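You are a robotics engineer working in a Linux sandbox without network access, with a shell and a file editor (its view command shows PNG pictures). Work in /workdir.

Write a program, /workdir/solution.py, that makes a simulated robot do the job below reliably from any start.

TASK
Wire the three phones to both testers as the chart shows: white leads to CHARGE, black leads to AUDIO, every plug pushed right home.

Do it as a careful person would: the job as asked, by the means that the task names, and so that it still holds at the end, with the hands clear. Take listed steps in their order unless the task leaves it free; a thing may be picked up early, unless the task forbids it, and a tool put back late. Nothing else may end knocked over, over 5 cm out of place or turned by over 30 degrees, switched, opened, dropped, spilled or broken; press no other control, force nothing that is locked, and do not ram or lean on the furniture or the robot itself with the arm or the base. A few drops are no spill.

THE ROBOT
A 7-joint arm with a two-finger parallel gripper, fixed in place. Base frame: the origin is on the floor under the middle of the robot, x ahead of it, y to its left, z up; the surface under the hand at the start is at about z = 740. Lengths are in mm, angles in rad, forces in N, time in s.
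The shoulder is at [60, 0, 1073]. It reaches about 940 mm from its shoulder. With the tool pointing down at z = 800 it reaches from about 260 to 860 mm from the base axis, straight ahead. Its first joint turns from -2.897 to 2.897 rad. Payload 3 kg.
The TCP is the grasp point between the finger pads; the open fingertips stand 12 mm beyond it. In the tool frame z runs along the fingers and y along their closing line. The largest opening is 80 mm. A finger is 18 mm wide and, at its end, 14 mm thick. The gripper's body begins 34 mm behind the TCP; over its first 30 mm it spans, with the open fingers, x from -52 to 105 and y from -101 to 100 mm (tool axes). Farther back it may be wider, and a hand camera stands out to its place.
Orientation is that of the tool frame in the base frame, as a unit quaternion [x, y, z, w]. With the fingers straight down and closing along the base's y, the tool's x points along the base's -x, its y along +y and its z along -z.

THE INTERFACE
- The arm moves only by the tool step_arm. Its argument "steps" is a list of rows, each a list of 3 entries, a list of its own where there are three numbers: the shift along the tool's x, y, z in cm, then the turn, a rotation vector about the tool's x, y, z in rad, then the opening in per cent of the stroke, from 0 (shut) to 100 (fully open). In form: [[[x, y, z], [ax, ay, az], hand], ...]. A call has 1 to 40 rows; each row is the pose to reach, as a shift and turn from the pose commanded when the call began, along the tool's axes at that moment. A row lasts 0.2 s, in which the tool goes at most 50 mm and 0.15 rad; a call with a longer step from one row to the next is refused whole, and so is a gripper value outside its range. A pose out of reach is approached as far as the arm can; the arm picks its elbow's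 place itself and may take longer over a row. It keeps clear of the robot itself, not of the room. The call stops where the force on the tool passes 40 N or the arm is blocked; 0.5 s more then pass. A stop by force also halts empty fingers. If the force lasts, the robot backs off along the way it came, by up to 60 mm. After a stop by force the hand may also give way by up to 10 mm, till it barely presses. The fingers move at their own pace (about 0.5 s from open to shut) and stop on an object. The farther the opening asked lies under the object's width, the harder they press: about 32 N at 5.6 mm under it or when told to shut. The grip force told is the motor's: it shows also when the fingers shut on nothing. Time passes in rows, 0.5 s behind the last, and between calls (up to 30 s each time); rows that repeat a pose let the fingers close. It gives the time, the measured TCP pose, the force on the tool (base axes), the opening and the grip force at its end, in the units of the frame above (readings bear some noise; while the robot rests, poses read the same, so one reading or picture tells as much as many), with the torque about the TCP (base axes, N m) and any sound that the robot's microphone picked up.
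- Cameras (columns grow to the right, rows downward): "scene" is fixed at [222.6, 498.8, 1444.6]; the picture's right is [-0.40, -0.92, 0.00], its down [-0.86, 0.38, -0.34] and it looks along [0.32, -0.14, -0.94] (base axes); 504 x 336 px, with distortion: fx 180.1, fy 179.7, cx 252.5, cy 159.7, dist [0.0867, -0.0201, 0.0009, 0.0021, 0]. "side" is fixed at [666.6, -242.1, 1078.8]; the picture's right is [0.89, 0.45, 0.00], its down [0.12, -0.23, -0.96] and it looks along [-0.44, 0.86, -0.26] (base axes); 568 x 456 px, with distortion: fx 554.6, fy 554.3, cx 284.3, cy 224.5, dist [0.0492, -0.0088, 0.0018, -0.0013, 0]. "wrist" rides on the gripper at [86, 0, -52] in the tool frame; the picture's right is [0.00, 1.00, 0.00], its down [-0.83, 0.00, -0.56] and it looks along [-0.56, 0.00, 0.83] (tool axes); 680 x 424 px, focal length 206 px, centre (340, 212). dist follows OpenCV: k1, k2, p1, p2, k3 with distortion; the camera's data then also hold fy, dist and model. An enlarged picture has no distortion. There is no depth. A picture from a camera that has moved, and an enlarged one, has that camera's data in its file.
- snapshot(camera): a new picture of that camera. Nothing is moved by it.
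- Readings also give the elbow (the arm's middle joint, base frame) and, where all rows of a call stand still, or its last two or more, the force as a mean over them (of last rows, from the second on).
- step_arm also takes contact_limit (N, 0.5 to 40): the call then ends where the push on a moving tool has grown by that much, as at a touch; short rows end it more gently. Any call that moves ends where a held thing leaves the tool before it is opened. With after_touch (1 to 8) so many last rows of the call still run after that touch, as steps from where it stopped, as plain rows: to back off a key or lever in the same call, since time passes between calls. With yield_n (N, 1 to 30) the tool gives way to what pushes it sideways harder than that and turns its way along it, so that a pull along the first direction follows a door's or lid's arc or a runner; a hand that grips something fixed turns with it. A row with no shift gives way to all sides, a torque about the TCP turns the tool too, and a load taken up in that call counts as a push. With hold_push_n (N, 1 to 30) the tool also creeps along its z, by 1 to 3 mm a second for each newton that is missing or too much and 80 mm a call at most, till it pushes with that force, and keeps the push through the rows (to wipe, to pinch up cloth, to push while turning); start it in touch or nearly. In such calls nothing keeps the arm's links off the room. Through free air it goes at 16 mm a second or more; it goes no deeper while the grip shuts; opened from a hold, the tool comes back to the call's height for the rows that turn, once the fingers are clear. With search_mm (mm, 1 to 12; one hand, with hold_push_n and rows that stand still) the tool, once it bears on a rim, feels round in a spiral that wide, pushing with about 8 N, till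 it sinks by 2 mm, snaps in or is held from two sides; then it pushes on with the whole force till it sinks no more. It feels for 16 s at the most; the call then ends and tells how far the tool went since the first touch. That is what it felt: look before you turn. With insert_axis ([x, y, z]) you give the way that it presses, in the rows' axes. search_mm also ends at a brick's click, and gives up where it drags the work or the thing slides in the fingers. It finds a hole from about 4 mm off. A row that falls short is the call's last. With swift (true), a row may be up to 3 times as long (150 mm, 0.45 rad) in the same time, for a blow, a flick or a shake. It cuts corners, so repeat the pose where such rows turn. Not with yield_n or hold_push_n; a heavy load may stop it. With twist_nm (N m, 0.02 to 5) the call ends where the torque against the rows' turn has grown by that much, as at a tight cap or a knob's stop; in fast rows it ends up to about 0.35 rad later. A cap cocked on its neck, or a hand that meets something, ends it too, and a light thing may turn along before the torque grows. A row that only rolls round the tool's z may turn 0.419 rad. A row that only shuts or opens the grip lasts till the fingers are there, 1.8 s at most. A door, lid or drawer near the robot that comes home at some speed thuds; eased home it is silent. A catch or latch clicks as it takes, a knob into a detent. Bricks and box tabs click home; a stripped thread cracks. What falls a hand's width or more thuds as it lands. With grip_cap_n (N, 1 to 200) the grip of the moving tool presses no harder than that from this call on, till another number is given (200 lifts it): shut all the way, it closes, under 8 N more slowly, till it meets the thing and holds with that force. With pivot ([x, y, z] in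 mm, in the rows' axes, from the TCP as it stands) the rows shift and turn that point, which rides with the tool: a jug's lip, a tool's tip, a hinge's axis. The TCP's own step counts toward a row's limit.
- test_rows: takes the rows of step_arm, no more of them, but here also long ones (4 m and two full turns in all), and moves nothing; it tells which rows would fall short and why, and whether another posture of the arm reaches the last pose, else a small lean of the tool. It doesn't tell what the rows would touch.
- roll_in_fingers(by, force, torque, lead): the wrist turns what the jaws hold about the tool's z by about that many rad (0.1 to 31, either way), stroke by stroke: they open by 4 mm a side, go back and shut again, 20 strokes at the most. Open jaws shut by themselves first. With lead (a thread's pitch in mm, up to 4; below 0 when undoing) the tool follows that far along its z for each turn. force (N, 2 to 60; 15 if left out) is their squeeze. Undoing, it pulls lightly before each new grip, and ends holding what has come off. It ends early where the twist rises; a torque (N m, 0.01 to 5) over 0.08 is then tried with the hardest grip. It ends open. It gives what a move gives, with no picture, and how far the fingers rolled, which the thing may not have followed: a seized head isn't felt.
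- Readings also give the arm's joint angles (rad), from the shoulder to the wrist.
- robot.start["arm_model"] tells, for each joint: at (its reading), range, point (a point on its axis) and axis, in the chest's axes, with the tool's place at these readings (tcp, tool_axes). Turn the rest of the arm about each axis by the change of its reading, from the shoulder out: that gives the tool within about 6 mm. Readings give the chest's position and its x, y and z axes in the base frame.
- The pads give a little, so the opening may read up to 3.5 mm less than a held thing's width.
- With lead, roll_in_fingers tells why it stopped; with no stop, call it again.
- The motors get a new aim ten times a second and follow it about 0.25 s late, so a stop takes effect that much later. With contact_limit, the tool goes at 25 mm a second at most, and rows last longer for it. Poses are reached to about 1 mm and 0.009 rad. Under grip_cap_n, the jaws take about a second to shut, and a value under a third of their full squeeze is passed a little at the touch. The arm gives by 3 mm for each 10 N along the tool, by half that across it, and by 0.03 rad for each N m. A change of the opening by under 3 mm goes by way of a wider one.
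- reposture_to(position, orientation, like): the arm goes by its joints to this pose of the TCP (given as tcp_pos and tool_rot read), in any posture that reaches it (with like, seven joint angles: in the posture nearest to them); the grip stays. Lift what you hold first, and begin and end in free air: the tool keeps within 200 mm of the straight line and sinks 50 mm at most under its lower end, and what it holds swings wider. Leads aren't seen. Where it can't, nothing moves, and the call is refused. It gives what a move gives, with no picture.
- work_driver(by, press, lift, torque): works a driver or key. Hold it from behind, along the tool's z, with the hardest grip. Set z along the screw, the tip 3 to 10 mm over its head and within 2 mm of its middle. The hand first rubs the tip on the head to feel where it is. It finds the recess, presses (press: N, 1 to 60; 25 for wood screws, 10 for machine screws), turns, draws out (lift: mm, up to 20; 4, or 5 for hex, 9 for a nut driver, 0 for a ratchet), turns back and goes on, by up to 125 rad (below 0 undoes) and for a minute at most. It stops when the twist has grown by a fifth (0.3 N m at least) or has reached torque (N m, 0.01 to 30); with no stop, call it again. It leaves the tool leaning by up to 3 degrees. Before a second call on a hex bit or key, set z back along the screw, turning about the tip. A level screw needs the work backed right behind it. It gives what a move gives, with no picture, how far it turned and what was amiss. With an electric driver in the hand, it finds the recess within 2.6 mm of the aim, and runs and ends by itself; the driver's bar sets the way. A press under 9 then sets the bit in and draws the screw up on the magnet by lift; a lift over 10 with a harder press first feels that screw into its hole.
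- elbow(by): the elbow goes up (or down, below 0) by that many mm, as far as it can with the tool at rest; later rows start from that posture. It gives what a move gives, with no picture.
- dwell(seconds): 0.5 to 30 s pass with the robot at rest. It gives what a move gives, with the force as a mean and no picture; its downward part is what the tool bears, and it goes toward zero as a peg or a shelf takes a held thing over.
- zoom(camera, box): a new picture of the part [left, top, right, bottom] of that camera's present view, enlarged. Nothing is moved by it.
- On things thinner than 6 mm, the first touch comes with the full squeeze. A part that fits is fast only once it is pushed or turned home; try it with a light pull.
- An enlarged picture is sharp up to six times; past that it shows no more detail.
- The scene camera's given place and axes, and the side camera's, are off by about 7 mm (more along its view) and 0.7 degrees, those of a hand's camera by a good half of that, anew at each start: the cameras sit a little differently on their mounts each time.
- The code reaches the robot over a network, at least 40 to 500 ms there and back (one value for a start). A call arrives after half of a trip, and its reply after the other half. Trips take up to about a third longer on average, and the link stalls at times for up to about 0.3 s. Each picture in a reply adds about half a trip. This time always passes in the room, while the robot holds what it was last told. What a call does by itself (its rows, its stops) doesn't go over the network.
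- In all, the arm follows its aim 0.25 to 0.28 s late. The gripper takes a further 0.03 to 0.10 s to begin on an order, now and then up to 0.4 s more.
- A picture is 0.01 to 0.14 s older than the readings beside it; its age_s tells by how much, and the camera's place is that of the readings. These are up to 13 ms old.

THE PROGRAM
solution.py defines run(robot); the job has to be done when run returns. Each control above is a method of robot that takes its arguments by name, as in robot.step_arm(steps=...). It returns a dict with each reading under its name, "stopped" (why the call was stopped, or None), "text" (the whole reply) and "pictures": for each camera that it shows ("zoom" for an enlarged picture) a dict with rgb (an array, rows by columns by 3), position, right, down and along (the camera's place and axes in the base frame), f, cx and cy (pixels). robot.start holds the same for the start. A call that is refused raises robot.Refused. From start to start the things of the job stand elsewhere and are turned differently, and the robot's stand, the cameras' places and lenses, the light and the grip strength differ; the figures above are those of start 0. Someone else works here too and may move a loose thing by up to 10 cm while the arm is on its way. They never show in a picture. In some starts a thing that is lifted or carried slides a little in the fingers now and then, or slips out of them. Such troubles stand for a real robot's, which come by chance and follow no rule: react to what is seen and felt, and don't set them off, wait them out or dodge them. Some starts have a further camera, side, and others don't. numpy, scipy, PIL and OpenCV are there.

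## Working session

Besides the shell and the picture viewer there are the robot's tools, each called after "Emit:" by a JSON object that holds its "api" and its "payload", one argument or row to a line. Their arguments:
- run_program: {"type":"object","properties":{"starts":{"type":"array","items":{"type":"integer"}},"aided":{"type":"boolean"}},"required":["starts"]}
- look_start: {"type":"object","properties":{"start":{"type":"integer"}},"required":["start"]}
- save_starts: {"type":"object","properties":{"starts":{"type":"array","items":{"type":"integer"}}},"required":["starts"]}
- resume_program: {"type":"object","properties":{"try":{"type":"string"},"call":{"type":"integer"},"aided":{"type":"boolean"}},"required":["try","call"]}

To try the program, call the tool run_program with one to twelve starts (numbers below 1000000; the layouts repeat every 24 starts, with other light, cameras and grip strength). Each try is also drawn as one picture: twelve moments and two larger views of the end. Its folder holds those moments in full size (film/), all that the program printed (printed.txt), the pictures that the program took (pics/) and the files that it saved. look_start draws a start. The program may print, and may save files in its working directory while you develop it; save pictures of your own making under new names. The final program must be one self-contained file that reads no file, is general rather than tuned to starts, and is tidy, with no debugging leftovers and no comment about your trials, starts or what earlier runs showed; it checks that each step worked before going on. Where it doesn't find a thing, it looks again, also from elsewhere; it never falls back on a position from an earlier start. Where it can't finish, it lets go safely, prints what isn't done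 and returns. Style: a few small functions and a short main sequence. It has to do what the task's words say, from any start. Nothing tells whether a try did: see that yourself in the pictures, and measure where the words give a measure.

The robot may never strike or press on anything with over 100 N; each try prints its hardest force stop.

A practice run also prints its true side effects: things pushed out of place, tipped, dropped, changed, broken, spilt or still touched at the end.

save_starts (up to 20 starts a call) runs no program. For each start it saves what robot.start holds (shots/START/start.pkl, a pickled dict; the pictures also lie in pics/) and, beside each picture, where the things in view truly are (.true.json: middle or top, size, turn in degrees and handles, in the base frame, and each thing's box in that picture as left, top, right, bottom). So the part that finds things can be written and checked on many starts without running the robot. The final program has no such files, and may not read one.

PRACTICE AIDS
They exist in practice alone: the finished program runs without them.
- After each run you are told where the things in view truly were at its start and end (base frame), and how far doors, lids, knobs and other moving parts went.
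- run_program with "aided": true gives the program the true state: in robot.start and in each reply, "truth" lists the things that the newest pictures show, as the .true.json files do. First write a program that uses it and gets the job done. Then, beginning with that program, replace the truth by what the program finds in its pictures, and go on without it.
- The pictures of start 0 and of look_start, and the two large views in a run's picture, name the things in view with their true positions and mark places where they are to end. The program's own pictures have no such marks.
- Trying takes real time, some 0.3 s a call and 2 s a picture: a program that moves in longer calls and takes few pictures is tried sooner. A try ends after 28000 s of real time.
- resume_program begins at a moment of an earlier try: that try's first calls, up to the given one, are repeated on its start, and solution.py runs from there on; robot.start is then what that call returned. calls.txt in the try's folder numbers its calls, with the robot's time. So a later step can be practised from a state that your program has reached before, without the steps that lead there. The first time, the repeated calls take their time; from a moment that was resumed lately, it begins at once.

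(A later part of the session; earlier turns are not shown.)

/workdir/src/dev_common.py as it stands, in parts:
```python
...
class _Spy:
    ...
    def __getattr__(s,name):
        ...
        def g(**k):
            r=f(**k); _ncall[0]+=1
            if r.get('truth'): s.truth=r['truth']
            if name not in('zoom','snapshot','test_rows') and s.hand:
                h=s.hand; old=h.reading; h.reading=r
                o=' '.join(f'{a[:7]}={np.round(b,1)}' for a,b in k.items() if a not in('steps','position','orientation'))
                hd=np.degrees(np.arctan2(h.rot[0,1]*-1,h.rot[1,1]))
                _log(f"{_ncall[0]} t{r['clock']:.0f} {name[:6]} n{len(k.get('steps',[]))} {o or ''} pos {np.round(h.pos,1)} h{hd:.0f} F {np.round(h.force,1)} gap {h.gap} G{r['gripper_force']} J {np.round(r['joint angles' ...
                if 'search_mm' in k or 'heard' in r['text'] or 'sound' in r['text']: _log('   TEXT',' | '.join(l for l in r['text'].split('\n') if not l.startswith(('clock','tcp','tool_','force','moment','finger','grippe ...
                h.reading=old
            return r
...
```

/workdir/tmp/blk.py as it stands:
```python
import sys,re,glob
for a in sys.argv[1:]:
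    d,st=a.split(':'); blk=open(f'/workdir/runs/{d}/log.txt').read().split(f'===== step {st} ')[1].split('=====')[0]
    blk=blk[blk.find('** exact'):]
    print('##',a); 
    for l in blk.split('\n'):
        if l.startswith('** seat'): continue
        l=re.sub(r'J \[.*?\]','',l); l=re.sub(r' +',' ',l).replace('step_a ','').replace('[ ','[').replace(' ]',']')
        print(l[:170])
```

```bash
cd /workdir/tmp; sed -i "s/G{r\['gripper_force'\]}/G{r.get('gripper_force')}/" ../src/dev_common.py; python steps.py '026_start*' | cut -c1-200; for s in 154 158 163 187; do grep -B1 "gripped" ../runs/026_start$s/log.txt | grep -o "gap [0-9.]* G[0-9.]*" | tr '\n' ' '; echo; done; python blk.py 026_start187:3 026_start163:3 | cut -c1-120 | awk '/##/{n=0} n++<32'
```

```text
##### 026_start154 8 steps ["PRINT Not done: these sockets are still empty: [('wide', 166.0), ('slim', 89.0), ('jack', 62.0), ('jack', -198.0)]"]
##### 026_start158 8 steps ["PRINT Not done: these sockets are still empty: [('wide', 166.0), ('slim', 89.0), ('slim', 3.0), ('jack', 62.0), ('jack', -198.0)]"]
7 s(-98,201,38|88)>[s3] x84 PLUG sk-0.15 e4,4  ROOM ROOM !the fingers came down on something 
##### 026_start163 8 steps ["PRINT Not done: these sockets are still empty: [('wide', 198.0), ('wide', 166.0), ('slim', 89.0), ('slim', -83.0), ('jack', 62.0), ('jack', -24.0), ('jack', -198.0), ('jac
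3 s(-32,153,-24|94)>[s89] x100 CABLE sk0.60 e-4,0  !the fingers shut to 4.7 mm 
4 s(-32,164,-17|86)>[s89] x96 sk-0.15 c179 ROOM ROOM !the fingers came down on something 
7 s(-31,164,-17|93)>[s89] x99 CABLE e0,-8 c93 !the fingers shut to 0.0 mm 
8 s(-30,164,-15|96)>[s89] x100 sk0.15 e0,-8 c255 ROOM ROOM !the fingers came down on something 
##### 026_start187 8 steps ["PRINT Not done: these sockets are still empty: [('wide', 198.0), ('slim', -83.0), ('jack', -24.0), ('jack', -230.0)]"]
2 EXTRA s(-71,18,-13|100)>[s3] x100 S 
3 s(-34,155,-19|100)>[s89] x100 sk0.15 e0,-8 c167 ROOM ROOM S 
4 w(-40,201,2|92)>[w166] x92 e0,-20 c20 ROOM S 
gap 7.4 G13.7 gap 6.9 G23.0 gap 7.5 G10.8 gap 6.8 G21.9 gap 15.1 G32.1 gap 10.6 G32.2 gap 14.9 G31.6 gap 11.0 G31.1 
gap 7.0 G16.9 gap 7.1 G18.0 gap 7.3 G14.8 gap 7.2 G17.0 gap 14.8 G26.1 gap 11.2 G25.6 gap 14.9 G25.7 
gap 15.0 G34.0 gap 11.0 G34.8 gap 6.9 G26.0 gap 7.3 G12.2 
gap 14.6 G45.1 gap 10.4 G41.4 gap 10.3 G40.4 gap 14.9 G40.2 gap 7.4 G6.7 gap 6.7 G45.2 gap 7.9 G7.7 gap 7.7 G7.4 
## 026_start187:3
** exact 0.2s s(-34,155,-19|100) [-33.5 155.5] z 2.7 p 0 TRUE slim front [-34.1 156.3] z3.0 h-20 tilt90
** hold 0.1s SQUARE [-49. 161. 15.] h-11 lean 0.3 skew 0.15 w14.9 entry [0. -8.] clutter 167
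97 t162 n6 pos [-50. 151.7 64.6] h-11 F [0.6 0.1 -0.7] gap 0.0 G34.5 
98 t164 n7 contact=8 pos [-49. 160.9 25.1] h-11 F [-0.7 0.3 -0.3] gap 0.0 G34.0 
99 t166 n3 pos [-48.7 160.5 25.6] h-11 F [-0.1 -0.2 0.2] gap 22.1 G0.1 
100 t168 n6 contact=3 pos [-48.4 160.8 22.2] h-11 F [-0.3 -0.6 1.5] gap 22.1 G0.1 touch 
101 t169 n3 pos [-48.2 160.6 25.3] h-11 F [-0.1 0.2 0.2] gap 28.9 G0.1 
102 t170 n3 pos [-50.4 160.6 25.2] h-11 F [-0. 0. -0.1] gap 28.9 G0.2 
103 t172 n3 pos [-49.1 160.4 25.4] h-11 F [0. -0.3 -0.2] gap 28.9 G0.1 
104 t173 n6 contact=3 pos [-48.6 160.6 22.5] h-11 F [0.2 -0.4 1.] gap 28.9 G0.0 touch 
** make room
105 t174 n2 hold_pu=3 pos [-47.4 160.5 22.4] h-11 F [-0.3 -0.8 2.9] gap 28.8 G0.0 
106 t176 n3 hold_pu=3 pos [-47.9 160.3 22.3] h-11 F [-0.1 -0.9 3.2] gap 61.2 G0.0 
107 t177 n2 pos [-49.4 161.2 25.] h-11 F [0.5 -0.4 -0.2] gap 61.0 G0.0 
108 t179 n3 pos [-49.2 161.2 23.4] h-11 F [0.5 0.3 -0.1] gap 22.9 G0.0 
109 t180 n3 pos [-49.5 160.4 24.2] h-11 F [-0.2 0.5 0.1] gap 22.9 G0.1 
110 t181 n3 pos [-49.6 161.5 25.6] h-11 F [0.2 -0.2 0.2] gap 22.9 G0.1 
111 t183 n3 pos [-49.5 160.4 25.4] h-11 F [-0. -0.3 0.] gap 22.9 G0.0 
112 t184 n6 contact=3 pos [-49.6 159.3 22.4] h-11 F [-0.6 0. -0.5] gap 22.9 G0.0 touch 
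** make room
113 t185 n2 hold_pu=3 pos [-49.6 159.3 22.2] h-11 F [-0.7 -0.5 3.1] gap 22.8 G0.1 
114 t187 n3 hold_pu=3 pos [-49.1 159.3 22.1] h-11 F [-0.1 -1.9 3.7] gap 54.7 G0.0 
115 t188 n2 pos [-50.7 160.9 26.6] h-11 F [0.8 -0.4 0.2] gap 54.6 G0.1 
116 t190 n3 pos [-50.7 160.9 24.5] h-11 F [-0.1 0.1 -0.2] gap 22.7 G0.0 
117 t191 n3 pos [-49. 161. 25.1] h-11 F [-0.1 0.6 -0.3] gap 22.7 G0.0 
118 t193 n6 contact=3 pos [-48.7 161. 14.9] h-11 F [-0.1 -0.4 0.4] gap 22.7 G0.1 
119 t194 n1 pos [-48.6 161. 15.2] h-11 F [0.3 0.3 0.2] gap 22.7 G0.1 
120 t197 n6 grip_ca=6.0 pos [-48.5 161. 15.1] h-11 F [-0. 0. -0.] gap 11.7 G4.2 
121 t198 n1 grip_ca=200.0 pos [-48.5 161. 15.1] h-11 F [0.2 -0. -0.] gap 11.0 G16.7 
122 t200 n3 pos [-48.6 161. 15.1] h-11 F [0.2 0.4 -0.2] gap 10.3 G40.4 
** gripped gap 10.3 above -0.1 TRUE slim front [-32.3 157.9] z4.0 h-11 tilt91
## 026_start163:3
** exact 0.2s s(-32,155,-21|100) [-32.1 154.6] z 3.5 p 0 TRUE slim front [-32.4 154.3] z3.0 h-21 tilt90
** hold 0.1s cable [-142. 169. 12.] h63 lean 0.0 skew 0.60 w16.3 entry [-4. 0.] clutter 0
100 t152 n10 pos [-146.3 168.3 62.7] h63 F [0.8 -0.4 -0.7] gap 0.0 G27.1 
101 t155 n8 contact=8 pos [-141.9 169.2 21.2] h63 F [0.1 0.2 1.1] gap 0.0 G27.2 
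102 t156 n3 pos [-141.7 169.1 21.1] h63 F [0.2 0.2 0.] gap 23.1 G0.0 
103 t158 n3 pos [-142.1 169.6 22.7] h63 F [0.1 0.1 0.3] gap 23.1 G0.1 
104 t159 n3 pos [-142.1 168.8 22.7] h63 F [0.1 -0.3 -0.] gap 23.1 G0.1 
105 t161 n8 contact=3 pos [-141.6 168.2 15.6] h63 F [-0.3 0.6 1.2] gap 23.1 G0.4 touch 
106 t161 n1 pos [-141.8 167. 15.6] h63 F [0.1 -0.6 0.2] gap 23.1 G0.2 
107 t165 n6 grip_ca=6.0 pos [-141.8 167. 15.8] h63 F [0.5 0.4 0.1] gap 4.7 G11.9 
108 t166 n1 grip_ca=200.0 pos [-141.8 167. 15.8] h63 F [0.8 0.1 0.1] gap 4.7 G11.5 
109 t172 n3 pos [-141.8 167. 15.8] h63 F [0.7 0.4 0.2] gap 4.7 G11.6 
!! pinch: the fingers shut to 4.7 mm
PRINT Trying again: the fingers shut to 4.7 mm
110 t178 n3 pos [-141.8 167. 15.8] h63 F [0.2 0.1 0.] gap 9.1 G0.2 
111 t179 n3 pos [-147.5 168.4 31.1] h63 F [0.4 0.7 0.2] gap 9.5 G0.4 
112 t180 n1 grip_ca=200.0 pos [-147.7 168.4 30.9] h63 F [0.2 0. -0.] gap 35.4 G0.0 
113 t188 n19 contact=6 pos [-147.2 167.2 219.2] h63 F [0.1 -0.1 0.] gap 35.4 G0.2 
```

```bash
cd /workdir/runs; grep -h -B3 -A1 "passed its limit" 024_start16[35]/log.txt | sed 's/J \[.*\]//' | cut -c1-200; grep -l "passed its limit" 0{17,18,19,21,22,23}_start*/log.txt; grep -h -B2 "passed its limit" 0{17,18,19,21,22}_start*/log.txt | sed 's/J \[.*\]//' | cut -c1-190; cd ../tmp; python hv.py 026_start163:3,4,7,8 026_start158:7 026_start187:3,4
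```

```text
701 t1333 step_a n8 contact=15.4 pos [-10.3  62.1  44.2] h0 F [-7.4  0.2 -1.5] gap 7.8   
702 t1334 step_a n1  pos [-10.3  62.1  44.1] h0 F [-6.1  0.3 -1.2] gap 7.8   
703 t1335 step_a n1  pos [-10.4  61.9  44.5] h0 F [-2.5 -0.9 -1.5] gap 7.8   
704 t1340 step_a n4 hold_pu=10 search_=4.0 insert_=[-1.  -0.   0.2] pos [-10.4  60.3  41.2] h-0 F [-8.2  0.1  1.1] gap 7.7  STOP stopped in row 4: the force on the tool passed its limit at 40 N (the r
   TEXT mean force: [-5.89, -5.74, 1.13] | the tool went since the first touch: [1.0, -1.1, -3.0] | stops so far: 1, the hardest at 40 N | stopped in row 4: the force on the tool passed its limit at 4
705 t1341 step_a n6 contact=7.8 pos [-10.4  60.3  41.3] h-0 F [ 0.1 -0.7 -0.2] gap 7.7  touch 
--
1031 t2487 step_a n6 contact=10.2 pos [ -17.6 -158.1   53.2] h-1 F [-0.5  0.2 -0.1] gap 8.2  touch 
1032 t2488 step_a n1  pos [ -17.6 -158.1   53.1] h-1 F [0.4 0.6 1.4] gap 8.2   
1033 t2489 step_a n1  pos [ -18.2 -158.2   52.7] h-1 F [1.6 1.7 2. ] gap 8.2   
1034 t2502 step_a n4 hold_pu=10 search_=5.0 insert_=[-0.9  0.   0.4] pos [ -13.7 -161.5   59. ] h-0 F [-7.7  1.3  0.8] gap 8.2  STOP stopped in row 4: the force on the tool passed its limit at 40 N (t
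   TEXT mean force: [-6.37, -4.53, 0.79] | the tool went since the first touch: [4.6, 0.3, 5.9] | stops so far: 1, the hardest at 40 N | stopped in row 4: the force on the tool passed its limit at 40 
1035 t2504 step_a n6 contact=12.3 pos [ -13.4 -161.2   59.4] h-0 F [-2.   0.1  0.5] gap 8.2  touch 
1036 t2505 step_a n1  pos [ -13.4 -161.2   59.3] h-0 F [-1.3  1.7  0.3] gap 8.2   
1037 t2506 step_a n1  pos [ -14.1 -161.5   59.5] h-0 F [0.9 1.9 0.2] gap 8.2   
1038 t2513 step_a n4 hold_pu=10 search_=6.0 insert_=[-0.9  0.   0.4] pos [ -13.7 -162.4   61.8] h-0 F [-8.   1.5  2.1] gap 8.2  STOP stopped in row 4: the force on the tool passed its limit at 40 N (t
   TEXT mean force: [-6.73, -4.64, 2.08] | the tool went since the first touch: [0.5, -0.8, 2.3] | stops so far: 2, the hardest at 40 N | stopped in row 4: the force on the tool passed its limit at 40
1039 t2514 step_a n6 contact=16.0 pos [ -13.4 -162.4   61.9] h0 F [-2.2  2.8  2.1] gap 8.2  touch 
018_start26/log.txt
018_start39/log.txt
021_start46/log.txt
021_start55/log.txt
022_start103/log.txt
022_start115/log.txt
023_start123/log.txt
023_start127/log.txt
023_start134/log.txt
023_start139/log.txt
023_start142/log.txt
423 t756 step_a n1  pos [-10.4 228.3  62. ] h0 F [-0.7  0.1 -0.3] gap 34.8   
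424 t758 step_a n4 contact=6 pos [ -9.9 228.2  81.9] h-0 F [-5.4 -2.   6.7] gap 35.1  touch 
425 t760 step_a n4  pos [ -8.2 238.   82.2] h-2 F [ 1.2 -0.7 -0.2] gap 70.3  STOP stopped in row 4: the force on the tool passed its limit at 54 N (the readings are from after the stop); the
--
207 t342 step_a n1  pos [-12.1 199.1  60.4] h0 F [-2.3  1.1 -0.6] gap 34.8   
208 t343 step_a n4 contact=6 pos [-11.9 198.1  62. ] h0 F [ 0.3 -0.   0.5] gap 35.3  touch 
209 t344 step_a n2  pos [-11.8 203.2  58. ] h0 F [-0.7 -0.1  1.6] gap 70.0  STOP stopped in row 2: the force on the tool passed its limit at 40 N (the readings are from after the stop); the 
210 t346 step_a n5 contact=6 pos [-10.7 207.3  79.6] h-0 F [ 0.7 -0.   3.1] gap 70.0  touch 
211 t348 step_a n3  pos [ -9.8 205.6  79.7] h0 F [ 0.7 -0.3  0.7] gap 70.3  STOP stopped in row 3: the force on the tool passed its limit at 43 N (the readings are from after the stop); the 
--
697 t1406 step_a n3  pos [-123.1 -209.4   23.3] h-85 F [-0.2  0.1  0.5] gap 38.0   
698 t1407 step_a n3  pos [-124.8 -209.4   23.2] h-85 F [ 0.1 -0.1 -0.1] gap 38.0   
699 t1409 step_a n6 contact=3 pos [-124.8 -209.4   20.3] h-85 F [ 0.5 -0.6 -0.5] gap 38.0  STOP stopped in row 3: the force on the tool passed its limit at 40 N (the readings are from after 
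--
733 t1489 step_a n7 contact=6 pos [ -97.1 -178.1  101.1] h-27 F [-0.4  0.3  0.1] gap 34.6   
===== step 22 call 733 seated [w230] [w198] [w166] [s89] [s3] [s-83] [j-24] [j-110] [j-166] [j-198] [j-230] y 0
734 t1491 step_a n8  pos [-121.   -44.2  196.5] h-6 F [ 1.6  0.2 -1.7] gap 0.1  STOP stopped in row 6: the force on the tool passed its limit at 50 N (the readings are from after the stop); 
   TEXT heard: pop | stops so far: 2, the hardest at 50 N | stopped in row 6: the force on the tool passed its limit at 50 N (the readings are from after the stop); the commanded pose is now
--
737 t1495 step_a n3  pos [-130.4   -1.   228.7] h0 F [ 17.6  -6.2 -28.7] gap 0.1   
** survey 2.0s j(-71,-168,17|70) j(-8,-60,17|35) 
743 t1502 step_a n10  pos [-41.1 109.6 198.7] h-0 F [  0.6 -11.8 -11.5] gap 0.1  STOP stopped in row 6: the force on the tool passed its limit at 42 N (the readings are from after the stop);
--
475 t827 step_a n3  pos [ -39.4 -198.7   42.6] h-0 F [-38.8   0.6   0.8] gap 6.9   
** ready: [j-198] front at [-24.7  -0.8  -2.8]  TRUE black front [ -12.3 -200. ] z34.0 h-4 tilt92
477 t828 step_a n16 contact=5 pos [ -39.6 -199.4   42.1] h-0 F [-4.2  0.8  1.5] gap 7.0  STOP stopped in row 2: the force on the tool passed its limit at 42 N (the readings are from after th
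--
524 t1110 step_a n6 contact=3 pos [-101.3 -145.4   18.8] h-25 F [ 0.4 -0.1  1. ] gap 28.9  touch 
525 t1111 step_a n1  pos [-101.3 -145.4   19. ] h-25 F [-1.2 -0.4  1.1] gap 28.9   
526 t1112 step_a n5  pos [-100.3 -144.7   21.3] h-25 F [-1.3  0.2  3.9] gap 0.0  STOP stopped in row 1: the force on the tool passed its limit at 40 N (the readings are from after the stop);
--
1093 t2149 step_a n3  pos [-90.5 203.5  23.9] h-21 F [-0.   0.2  0.1] gap 41.1   
1094 t2151 step_a n3  pos [-90.2 202.2  23.4] h-21 F [0. 0. 0.] gap 41.1   
1095 t2152 step_a n6 contact=3 pos [-90.2 203.1  20.2] h-21 F [-0.6  0.8  0.1] gap 41.1  STOP stopped in row 3: the force on the tool passed its limit at 40 N (the readings are from after th
```

View /tmp/a.png

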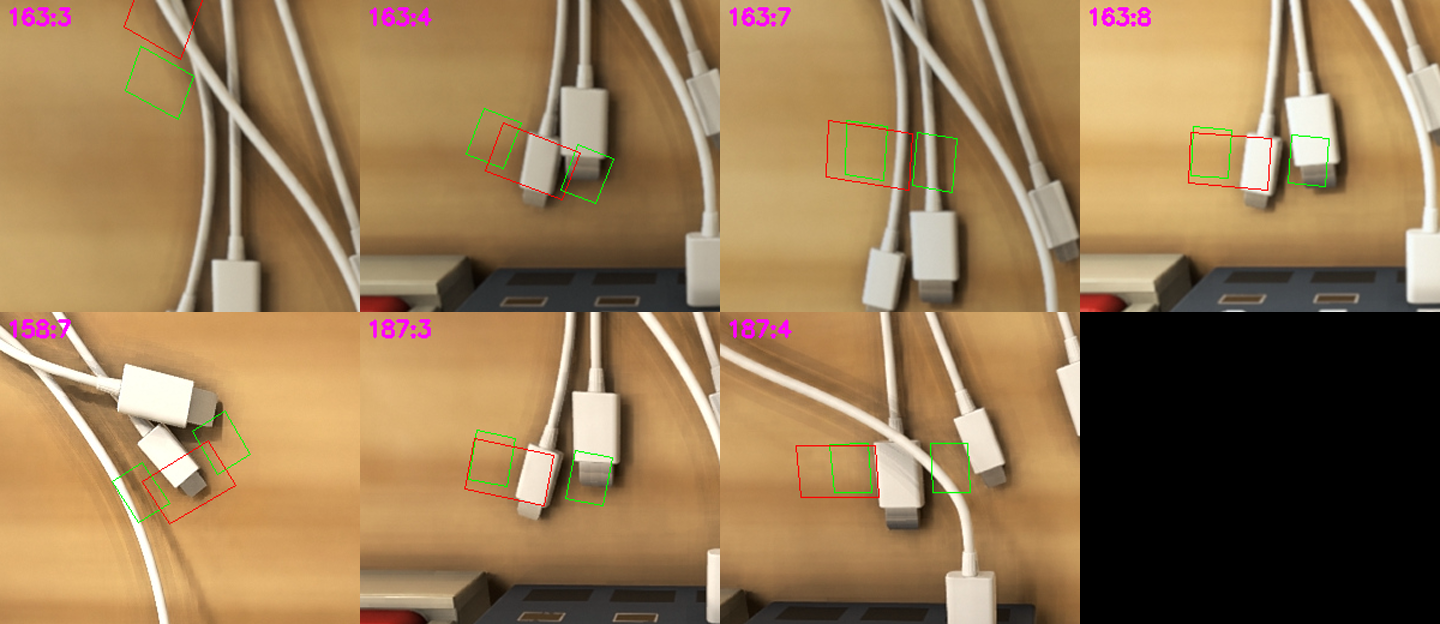

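```bash
cd /workdir; wc -l src/*.py; cat build.sh; cat src/00_head.py src/10_hand.py
```

```text
  104 src/00_head.py
  170 src/10_hand.py
  187 src/20_rig.py
  241 src/30_leads.py
  162 src/40_plan.py
  363 src/50_work.py
   98 src/60_main.py
   41 src/dev_common.py
    6 src/dev_force.py
   15 src/dev_gather.py
   58 src/dev_log.py
    9 src/dev_resume.py
    1 src/dev_short.py
 1455 total
#!/bin/bash
# usage: build.sh [dev part ...]
cd /workdir
extra=""; for p in "$@"; do extra="$extra src/$p.py"; done
cat src/[0-9]*.py $extra > solution.py && python -c "import solution"
"""Wire three phones to the CHARGE and AUDIO testers as the chart shows.

All work is done in the rig's frame: the origin lies on the bench under the middle of the row of
sockets, x runs into the sockets, y to the left and z up. Lengths are in mm, angles in rad.
"""
import functools
import itertools
from collections import namedtuple
from dataclasses import dataclass, replace

import cv2
import numpy as np
from scipy import ndimage
from scipy.optimize import least_squares
from scipy.spatial.transform import Rotation

X, Y, Z = np.eye(3)
BENCH_HEIGHT, BENCH_FRONT = 740.0, -305.0
MAX_STEPS = 90

# The rig's build.
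SOCKET_HEIGHT = 35.0
TESTER_Y, TESTER_PITCH, PHONE_PITCH = 198.0, 32.0, 86.0
CHARGE = [("wide", TESTER_Y + k * TESTER_PITCH) for k in (1, 0, -1)]
AUDIO = [("jack", -TESTER_Y + k * TESTER_PITCH) for k in (1, 0, -1)]
PHONE_USB = [("slim", k * PHONE_PITCH + 3) for k in (1, 0, -1)]
PHONE_JACK = [("jack", k * PHONE_PITCH - 24) for k in (1, 0, -1)]
SOCKETS = CHARGE + PHONE_USB + PHONE_JACK + AUDIO
SOCKET_RIM = {"wide": (15.0, 7.0), "slim": (11.0, 5.0), "jack": (6.0, 6.0)}
CHART_FOOT, CHART_LEAN, CHART_COLUMN = 154.0, 0.38, 130.5
RIG_BOXES = np.array([[(0, 145, 0), (116, 251, 70)], [(0, -251, 0), (116, -145, 70)],
                      [(-4, -145, 0), (160, 145, 30)], [(0, -145, 0), (160, 145, 44)],
                      [(33, -145, 0), (46, 145, 54)], [(150, -185, 0), (260, 185, 270)]], float)

# The leads' build: a plug's body (length, width, height), its metal tip's length and its colour.
Build = namedtuple("Build", "length width height tip colour")
BUILDS = {"wide": Build(24, 16, 8, 9, "white"), "slim": Build(21, 12, 6, 7, "white"),
          "jack": Build(22, 8, 8, 14, "black")}
BOOT, CABLE_LENGTH, CABLE_WIDTH, TRACE_STEP = 8.0, 430.0, 3.3, 5.0

# The hand's outline in the tool frame, and the room it keeps out of besides the rig.
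HAND_BOXES = [((-22, -102, -64), (22, 102, -34)), ((-53, -17, -70), (-20, 17, -38)),
              ((66, -18, -70), (106, 18, -32)), ((-9, -30, -34), (9, 30, 12))]
OFF_LIMITS = np.array([[(50, 430, 0), (400, 900, 400)], [(50, -900, 0), (400, -430, 400)]], float)
FINGERTIP, FINGER_THICKNESS = 12.5, 14.0
SOFT_GRIP, FULL_GRIP = 6.0, 200.0
GRIP_BACK, GRIP_PLAY, HOVER, CARRY_HEIGHT, DRAW_HEIGHT = 14.0, 3.5, 10.0, 72.0, 390.0

# The hand camera in the tool frame, near enough to aim a zoom.
CAMERA_PLACE = np.array([86.0, 0, -52])
CAMERA_AXES = np.array([[0, 1, 0], [-0.827, 0, -0.563], [-0.563, 0, 0.827]]).T
PICTURE, FOCAL = np.array([680, 424]), 206.0


class Trouble(Exception):
    """A step did not work."""


def unit(v):
    return v / max(np.linalg.norm(v), 1e-9)


def ramp(v, low, high):
    return np.clip((v - low) / (high - low), 0, 1)


def wrap(angle):
    return (angle + np.pi) % (2 * np.pi) - np.pi


def turn(axis, angle):
    return Rotation.from_rotvec(np.multiply(axis, angle)).as_matrix()


def tool_axes(heading=0.0, lean=0.0):
    """Fingers down, the camera behind them facing `heading`; `lean` tips the fingers forward."""
    return turn(Z, heading) @ turn(Y, np.pi - lean)


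def span(half, step):
    """Even steps from about -half through 0 to half."""
    return step * np.arange(-round(half / step), round(half / step) + 1)


def grid(xs, ys, zs):
    return np.stack(np.meshgrid(xs, ys, zs), -1).reshape(-1, 3).astype(float)


def towards(heading):
    return np.stack([np.cos(heading), np.sin(heading)], -1)


def lifted(point, z):
    return np.array([point[0], point[1], z], float)


def bearing_of(v):
    return np.arctan2(v[1], v[0])


def mouth(socket):
    return np.array([0, socket[1], SOCKET_HEIGHT])


# ---------------------------------------------------------------- arm and camera

class View:
    """A picture of the hand camera, placed in the hand's working frame."""

    def __init__(self, picture, hand):
        self.picture, self.rgb = picture, picture["rgb"]
        self.f, self.centre = picture["f"], np.array([picture["cx"], picture["cy"]])
        self.place(hand.mount, hand.origin, hand.axes)

    def place(self, mount, origin, axes):
        told = np.array([self.picture[k] for k in ("right", "down", "along")]).T
        self.eye = (self.picture["position"] + told @ mount[:3] - origin) @ axes
        self.axes = axes.T @ told @ Rotation.from_rotvec(mount[3:]).as_matrix()
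        return self

    def project(self, points):
        seen = (np.asarray(points) - self.eye) @ self.axes
        return self.centre + self.f * seen[..., :2] / np.maximum(seen[..., 2:], 1e-3)

    def shows(self, points, margin=0):
        pixels = self.project(points)
        return ((pixels >= margin) & (pixels <= PICTURE - 1 - margin)).all(-1)

    def sample(self, points, image=None, border=cv2.BORDER_REPLICATE):
        """The picture's (or image's) values at a 2-D array of points."""
        pixels = np.clip(self.project(points), -9, 9999).astype(np.float32)
        image = self.rgb if image is None else image
        return cv2.remap(image, pixels, None, cv2.INTER_LINEAR, borderMode=border)


def sheet(origin, across, down, us, vs):
    """Points on a plane, as rows by columns by 3."""
    return origin + np.asarray(us)[None, :, None] * across + np.asarray(vs)[:, None, None] * down


class Hand:
    """Moves the tool to poses in a working frame and takes pictures there."""

    def __init__(self, robot):
        self.robot, self.reading = robot, robot.start
        self.origin, self.axes, self.mount = np.zeros(3), np.eye(3), np.zeros(6)
        self.shoulder = np.add(robot.start["chest position"], robot.start["arm_model"]["point"][0])
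        self.opening, self.heard = self.gap, set()
        self.aim = self.pos, self.rot
        self.outline = np.vstack([grid(*(np.linspace(a, b, 2 + int((b - a) / 20)) for a, b in zip(*box)))
                                  for box in HAND_BOXES])

    def set_frame(self, origin, yaw):
        pos, rot = self.origin + self.axes @ self.aim[0], self.axes @ self.aim[1]
        shoulder = self.origin + self.axes @ self.shoulder
        self.origin, self.axes = np.array(origin, float), turn(Z, yaw)
        self.aim = (pos - self.origin) @ self.axes, self.axes.T @ rot
        self.shoulder = (shoulder - self.origin) @ self.axes

    @property
    def pos(self):
        return (self.reading["tcp_pos"] - self.origin) @ self.axes

    @property
    def rot(self):
        return self.axes.T @ Rotation.from_quat(self.reading["tool_rot"]).as_matrix()

    @property
    def force(self):
        return np.array(self.reading.get("mean force", self.reading["force"])) @ self.axes

    @property
    def gap(self):
        return self.reading["finger_gap"]

    def reaches(self, pos, rot):
        """Whether the pose leaves the elbow a useful bend."""
        to_wrist = pos - 207 * rot[:, 2] - self.shoulder
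        along = to_wrist @ rot[:, 2]
        return np.hypot(np.linalg.norm(to_wrist - along * rot[:, 2]) - 88, along) < 692

    @staticmethod
    def hits(points, seated=()):
        """Whether any of the points is at the rig, at a plug in one of the seated sockets, or off limits."""
        plugs = [[(-30, y - 6, 0), (0, y + 6, SOCKET_HEIGHT + 5)] for _, y in seated]
        low, high = np.array([*RIG_BOXES, *OFF_LIMITS, *plugs]).swapaxes(0, 1)
        return ((points[:, None] > low - 5) & (points[:, None] < high + [5, 5, 2])).all(-1).any()

    def can(self, pos, rot, seated=()):
        """Whether the pose is in reach and the hand has room there."""
        wrist_turn = bearing_of(-rot[:, 0]) - bearing_of(pos - self.shoulder)
        return self.reaches(pos, rot) and abs(wrist_turn) < 2.65 and not self.hits(pos + self.outline @ rot.T, seated)

    def go(self, *poses, opening=None, step=40.0, rest=0, **options):
        """Go through poses (a position, or a position and axes). False if the arm was stopped."""
        self.opening = self.opening if opening is None else opening
        path = [self.aim]
        for pose in poses or [self.aim]:
            pos, rot = pose if isinstance(pose, tuple) else (pose, path[-1][1])
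            start, start_rot = path[-1]
            shift, spin = pos - start, Rotation.from_matrix(start_rot.T @ rot).as_rotvec()
            n = int(np.ceil(max(np.linalg.norm(shift) / step, np.linalg.norm(spin) / 0.13, 1)))
            path += [(start + shift * k / n, start_rot @ turn(spin, k / n)) for k in range(1, n + 1)]
        path = path[1:] + path[-1:] * rest
        return all(self.run_rows(path[i:i + 20], options) for i in range(0, len(path), 20))

    def run_rows(self, path, options):
        start, start_rot = self.aim
        rows = [[((pos - start) @ start_rot / 10).tolist(),
                 Rotation.from_matrix(start_rot.T @ rot).as_rotvec().tolist(),
                 float(np.clip(self.opening / 0.8, 0, 100))] for pos, rot in path]
        self.reading = self.robot.step_arm(steps=rows, **options)
        self.heard.update(sound for sound in ("snap", "pop") if sound in self.reading["text"])
        self.aim = path[-1]
        if self.reading["stopped"] or np.linalg.norm(self.aim[0] - self.pos) > 10:
            way = unit(path[-1][0] - start)
            on_line = start + way * ((self.pos - start) @ way)
            straight = np.linalg.norm(on_line - self.pos) < 3 and np.allclose(start_rot, path[-1][1], atol=0.01)
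            self.aim = (on_line, start_rot) if straight else (self.pos, self.rot)
            return False
        return True

    def move(self, *poses, **options):
        """Like go, through free air, where a stop is a fault."""
        if not self.go(*poses, **options):
            raise Trouble(f"the arm fell short ({self.reading['stopped']})")

    def settle(self, within=0.7):
        """Take out most of what is left of the arm's error."""
        pos, rot = self.aim
        for share in (0.85, 0.6, 0.5):
            if np.linalg.norm(pos - self.pos) < within and np.allclose(rot, self.rot, atol=0.012):
                break
            self.aim = pos + share * (self.pos - pos), self.rot
            self.move((pos, rot), rest=2)

    def rise(self, height):
        if self.aim[0][2] < height:
            self.go(lifted(self.aim[0], height))

    def travel(self, pos, rot, opening):
        """Go to a pose high in the air, by the joints if the straight way fails or twists the arm."""
        self.rise(100)
        arrived = self.go((pos, rot), opening=opening, rest=2)
        if opening == 0 and self.gap > 1.2:
            self.go(opening=60, rest=5)
        joints = self.reading["joint angles"]
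        if arrived and max(abs(joints[2]), abs(joints[4])) < 1.3:
            return
        self.rise(200)
        place, axes = self.origin + self.axes @ pos, self.axes @ rot
        bearing = bearing_of(place)
        like = [bearing, 0.2, 0, 2.2, 0, 0.8, wrap(bearing - np.arctan2(-axes[0, 1], axes[1, 1]))]
        try:
            self.reading = self.robot.reposture_to(position=place.tolist(), like=[float(a) for a in like],
                                                   orientation=Rotation.from_matrix(axes).as_quat().tolist())
        except self.robot.Refused:
            pass
        self.aim = self.pos, self.rot
        self.move((pos, rot), rest=2)

    def look(self, target=None, zoom=1.0, box=None):
        """A picture, enlarged round a point or to a box."""
        if target is not None:
            seen = ((target - self.pos) @ self.rot - CAMERA_PLACE) @ CAMERA_AXES
            half = PICTURE / 2 / zoom
            middle = np.clip(PICTURE / 2 + FOCAL * seen[:2] / seen[2], half, PICTURE - half)
            box = [*(middle - half), *(middle + half)]
        if box is None:
            return View(self.robot.snapshot(camera="wrist")["pictures"]["wrist"], self)
        reply = self.robot.zoom(camera="wrist", box=[int(round(v)) for v in box])
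        return View(reply["pictures"]["zoom"], self)
```

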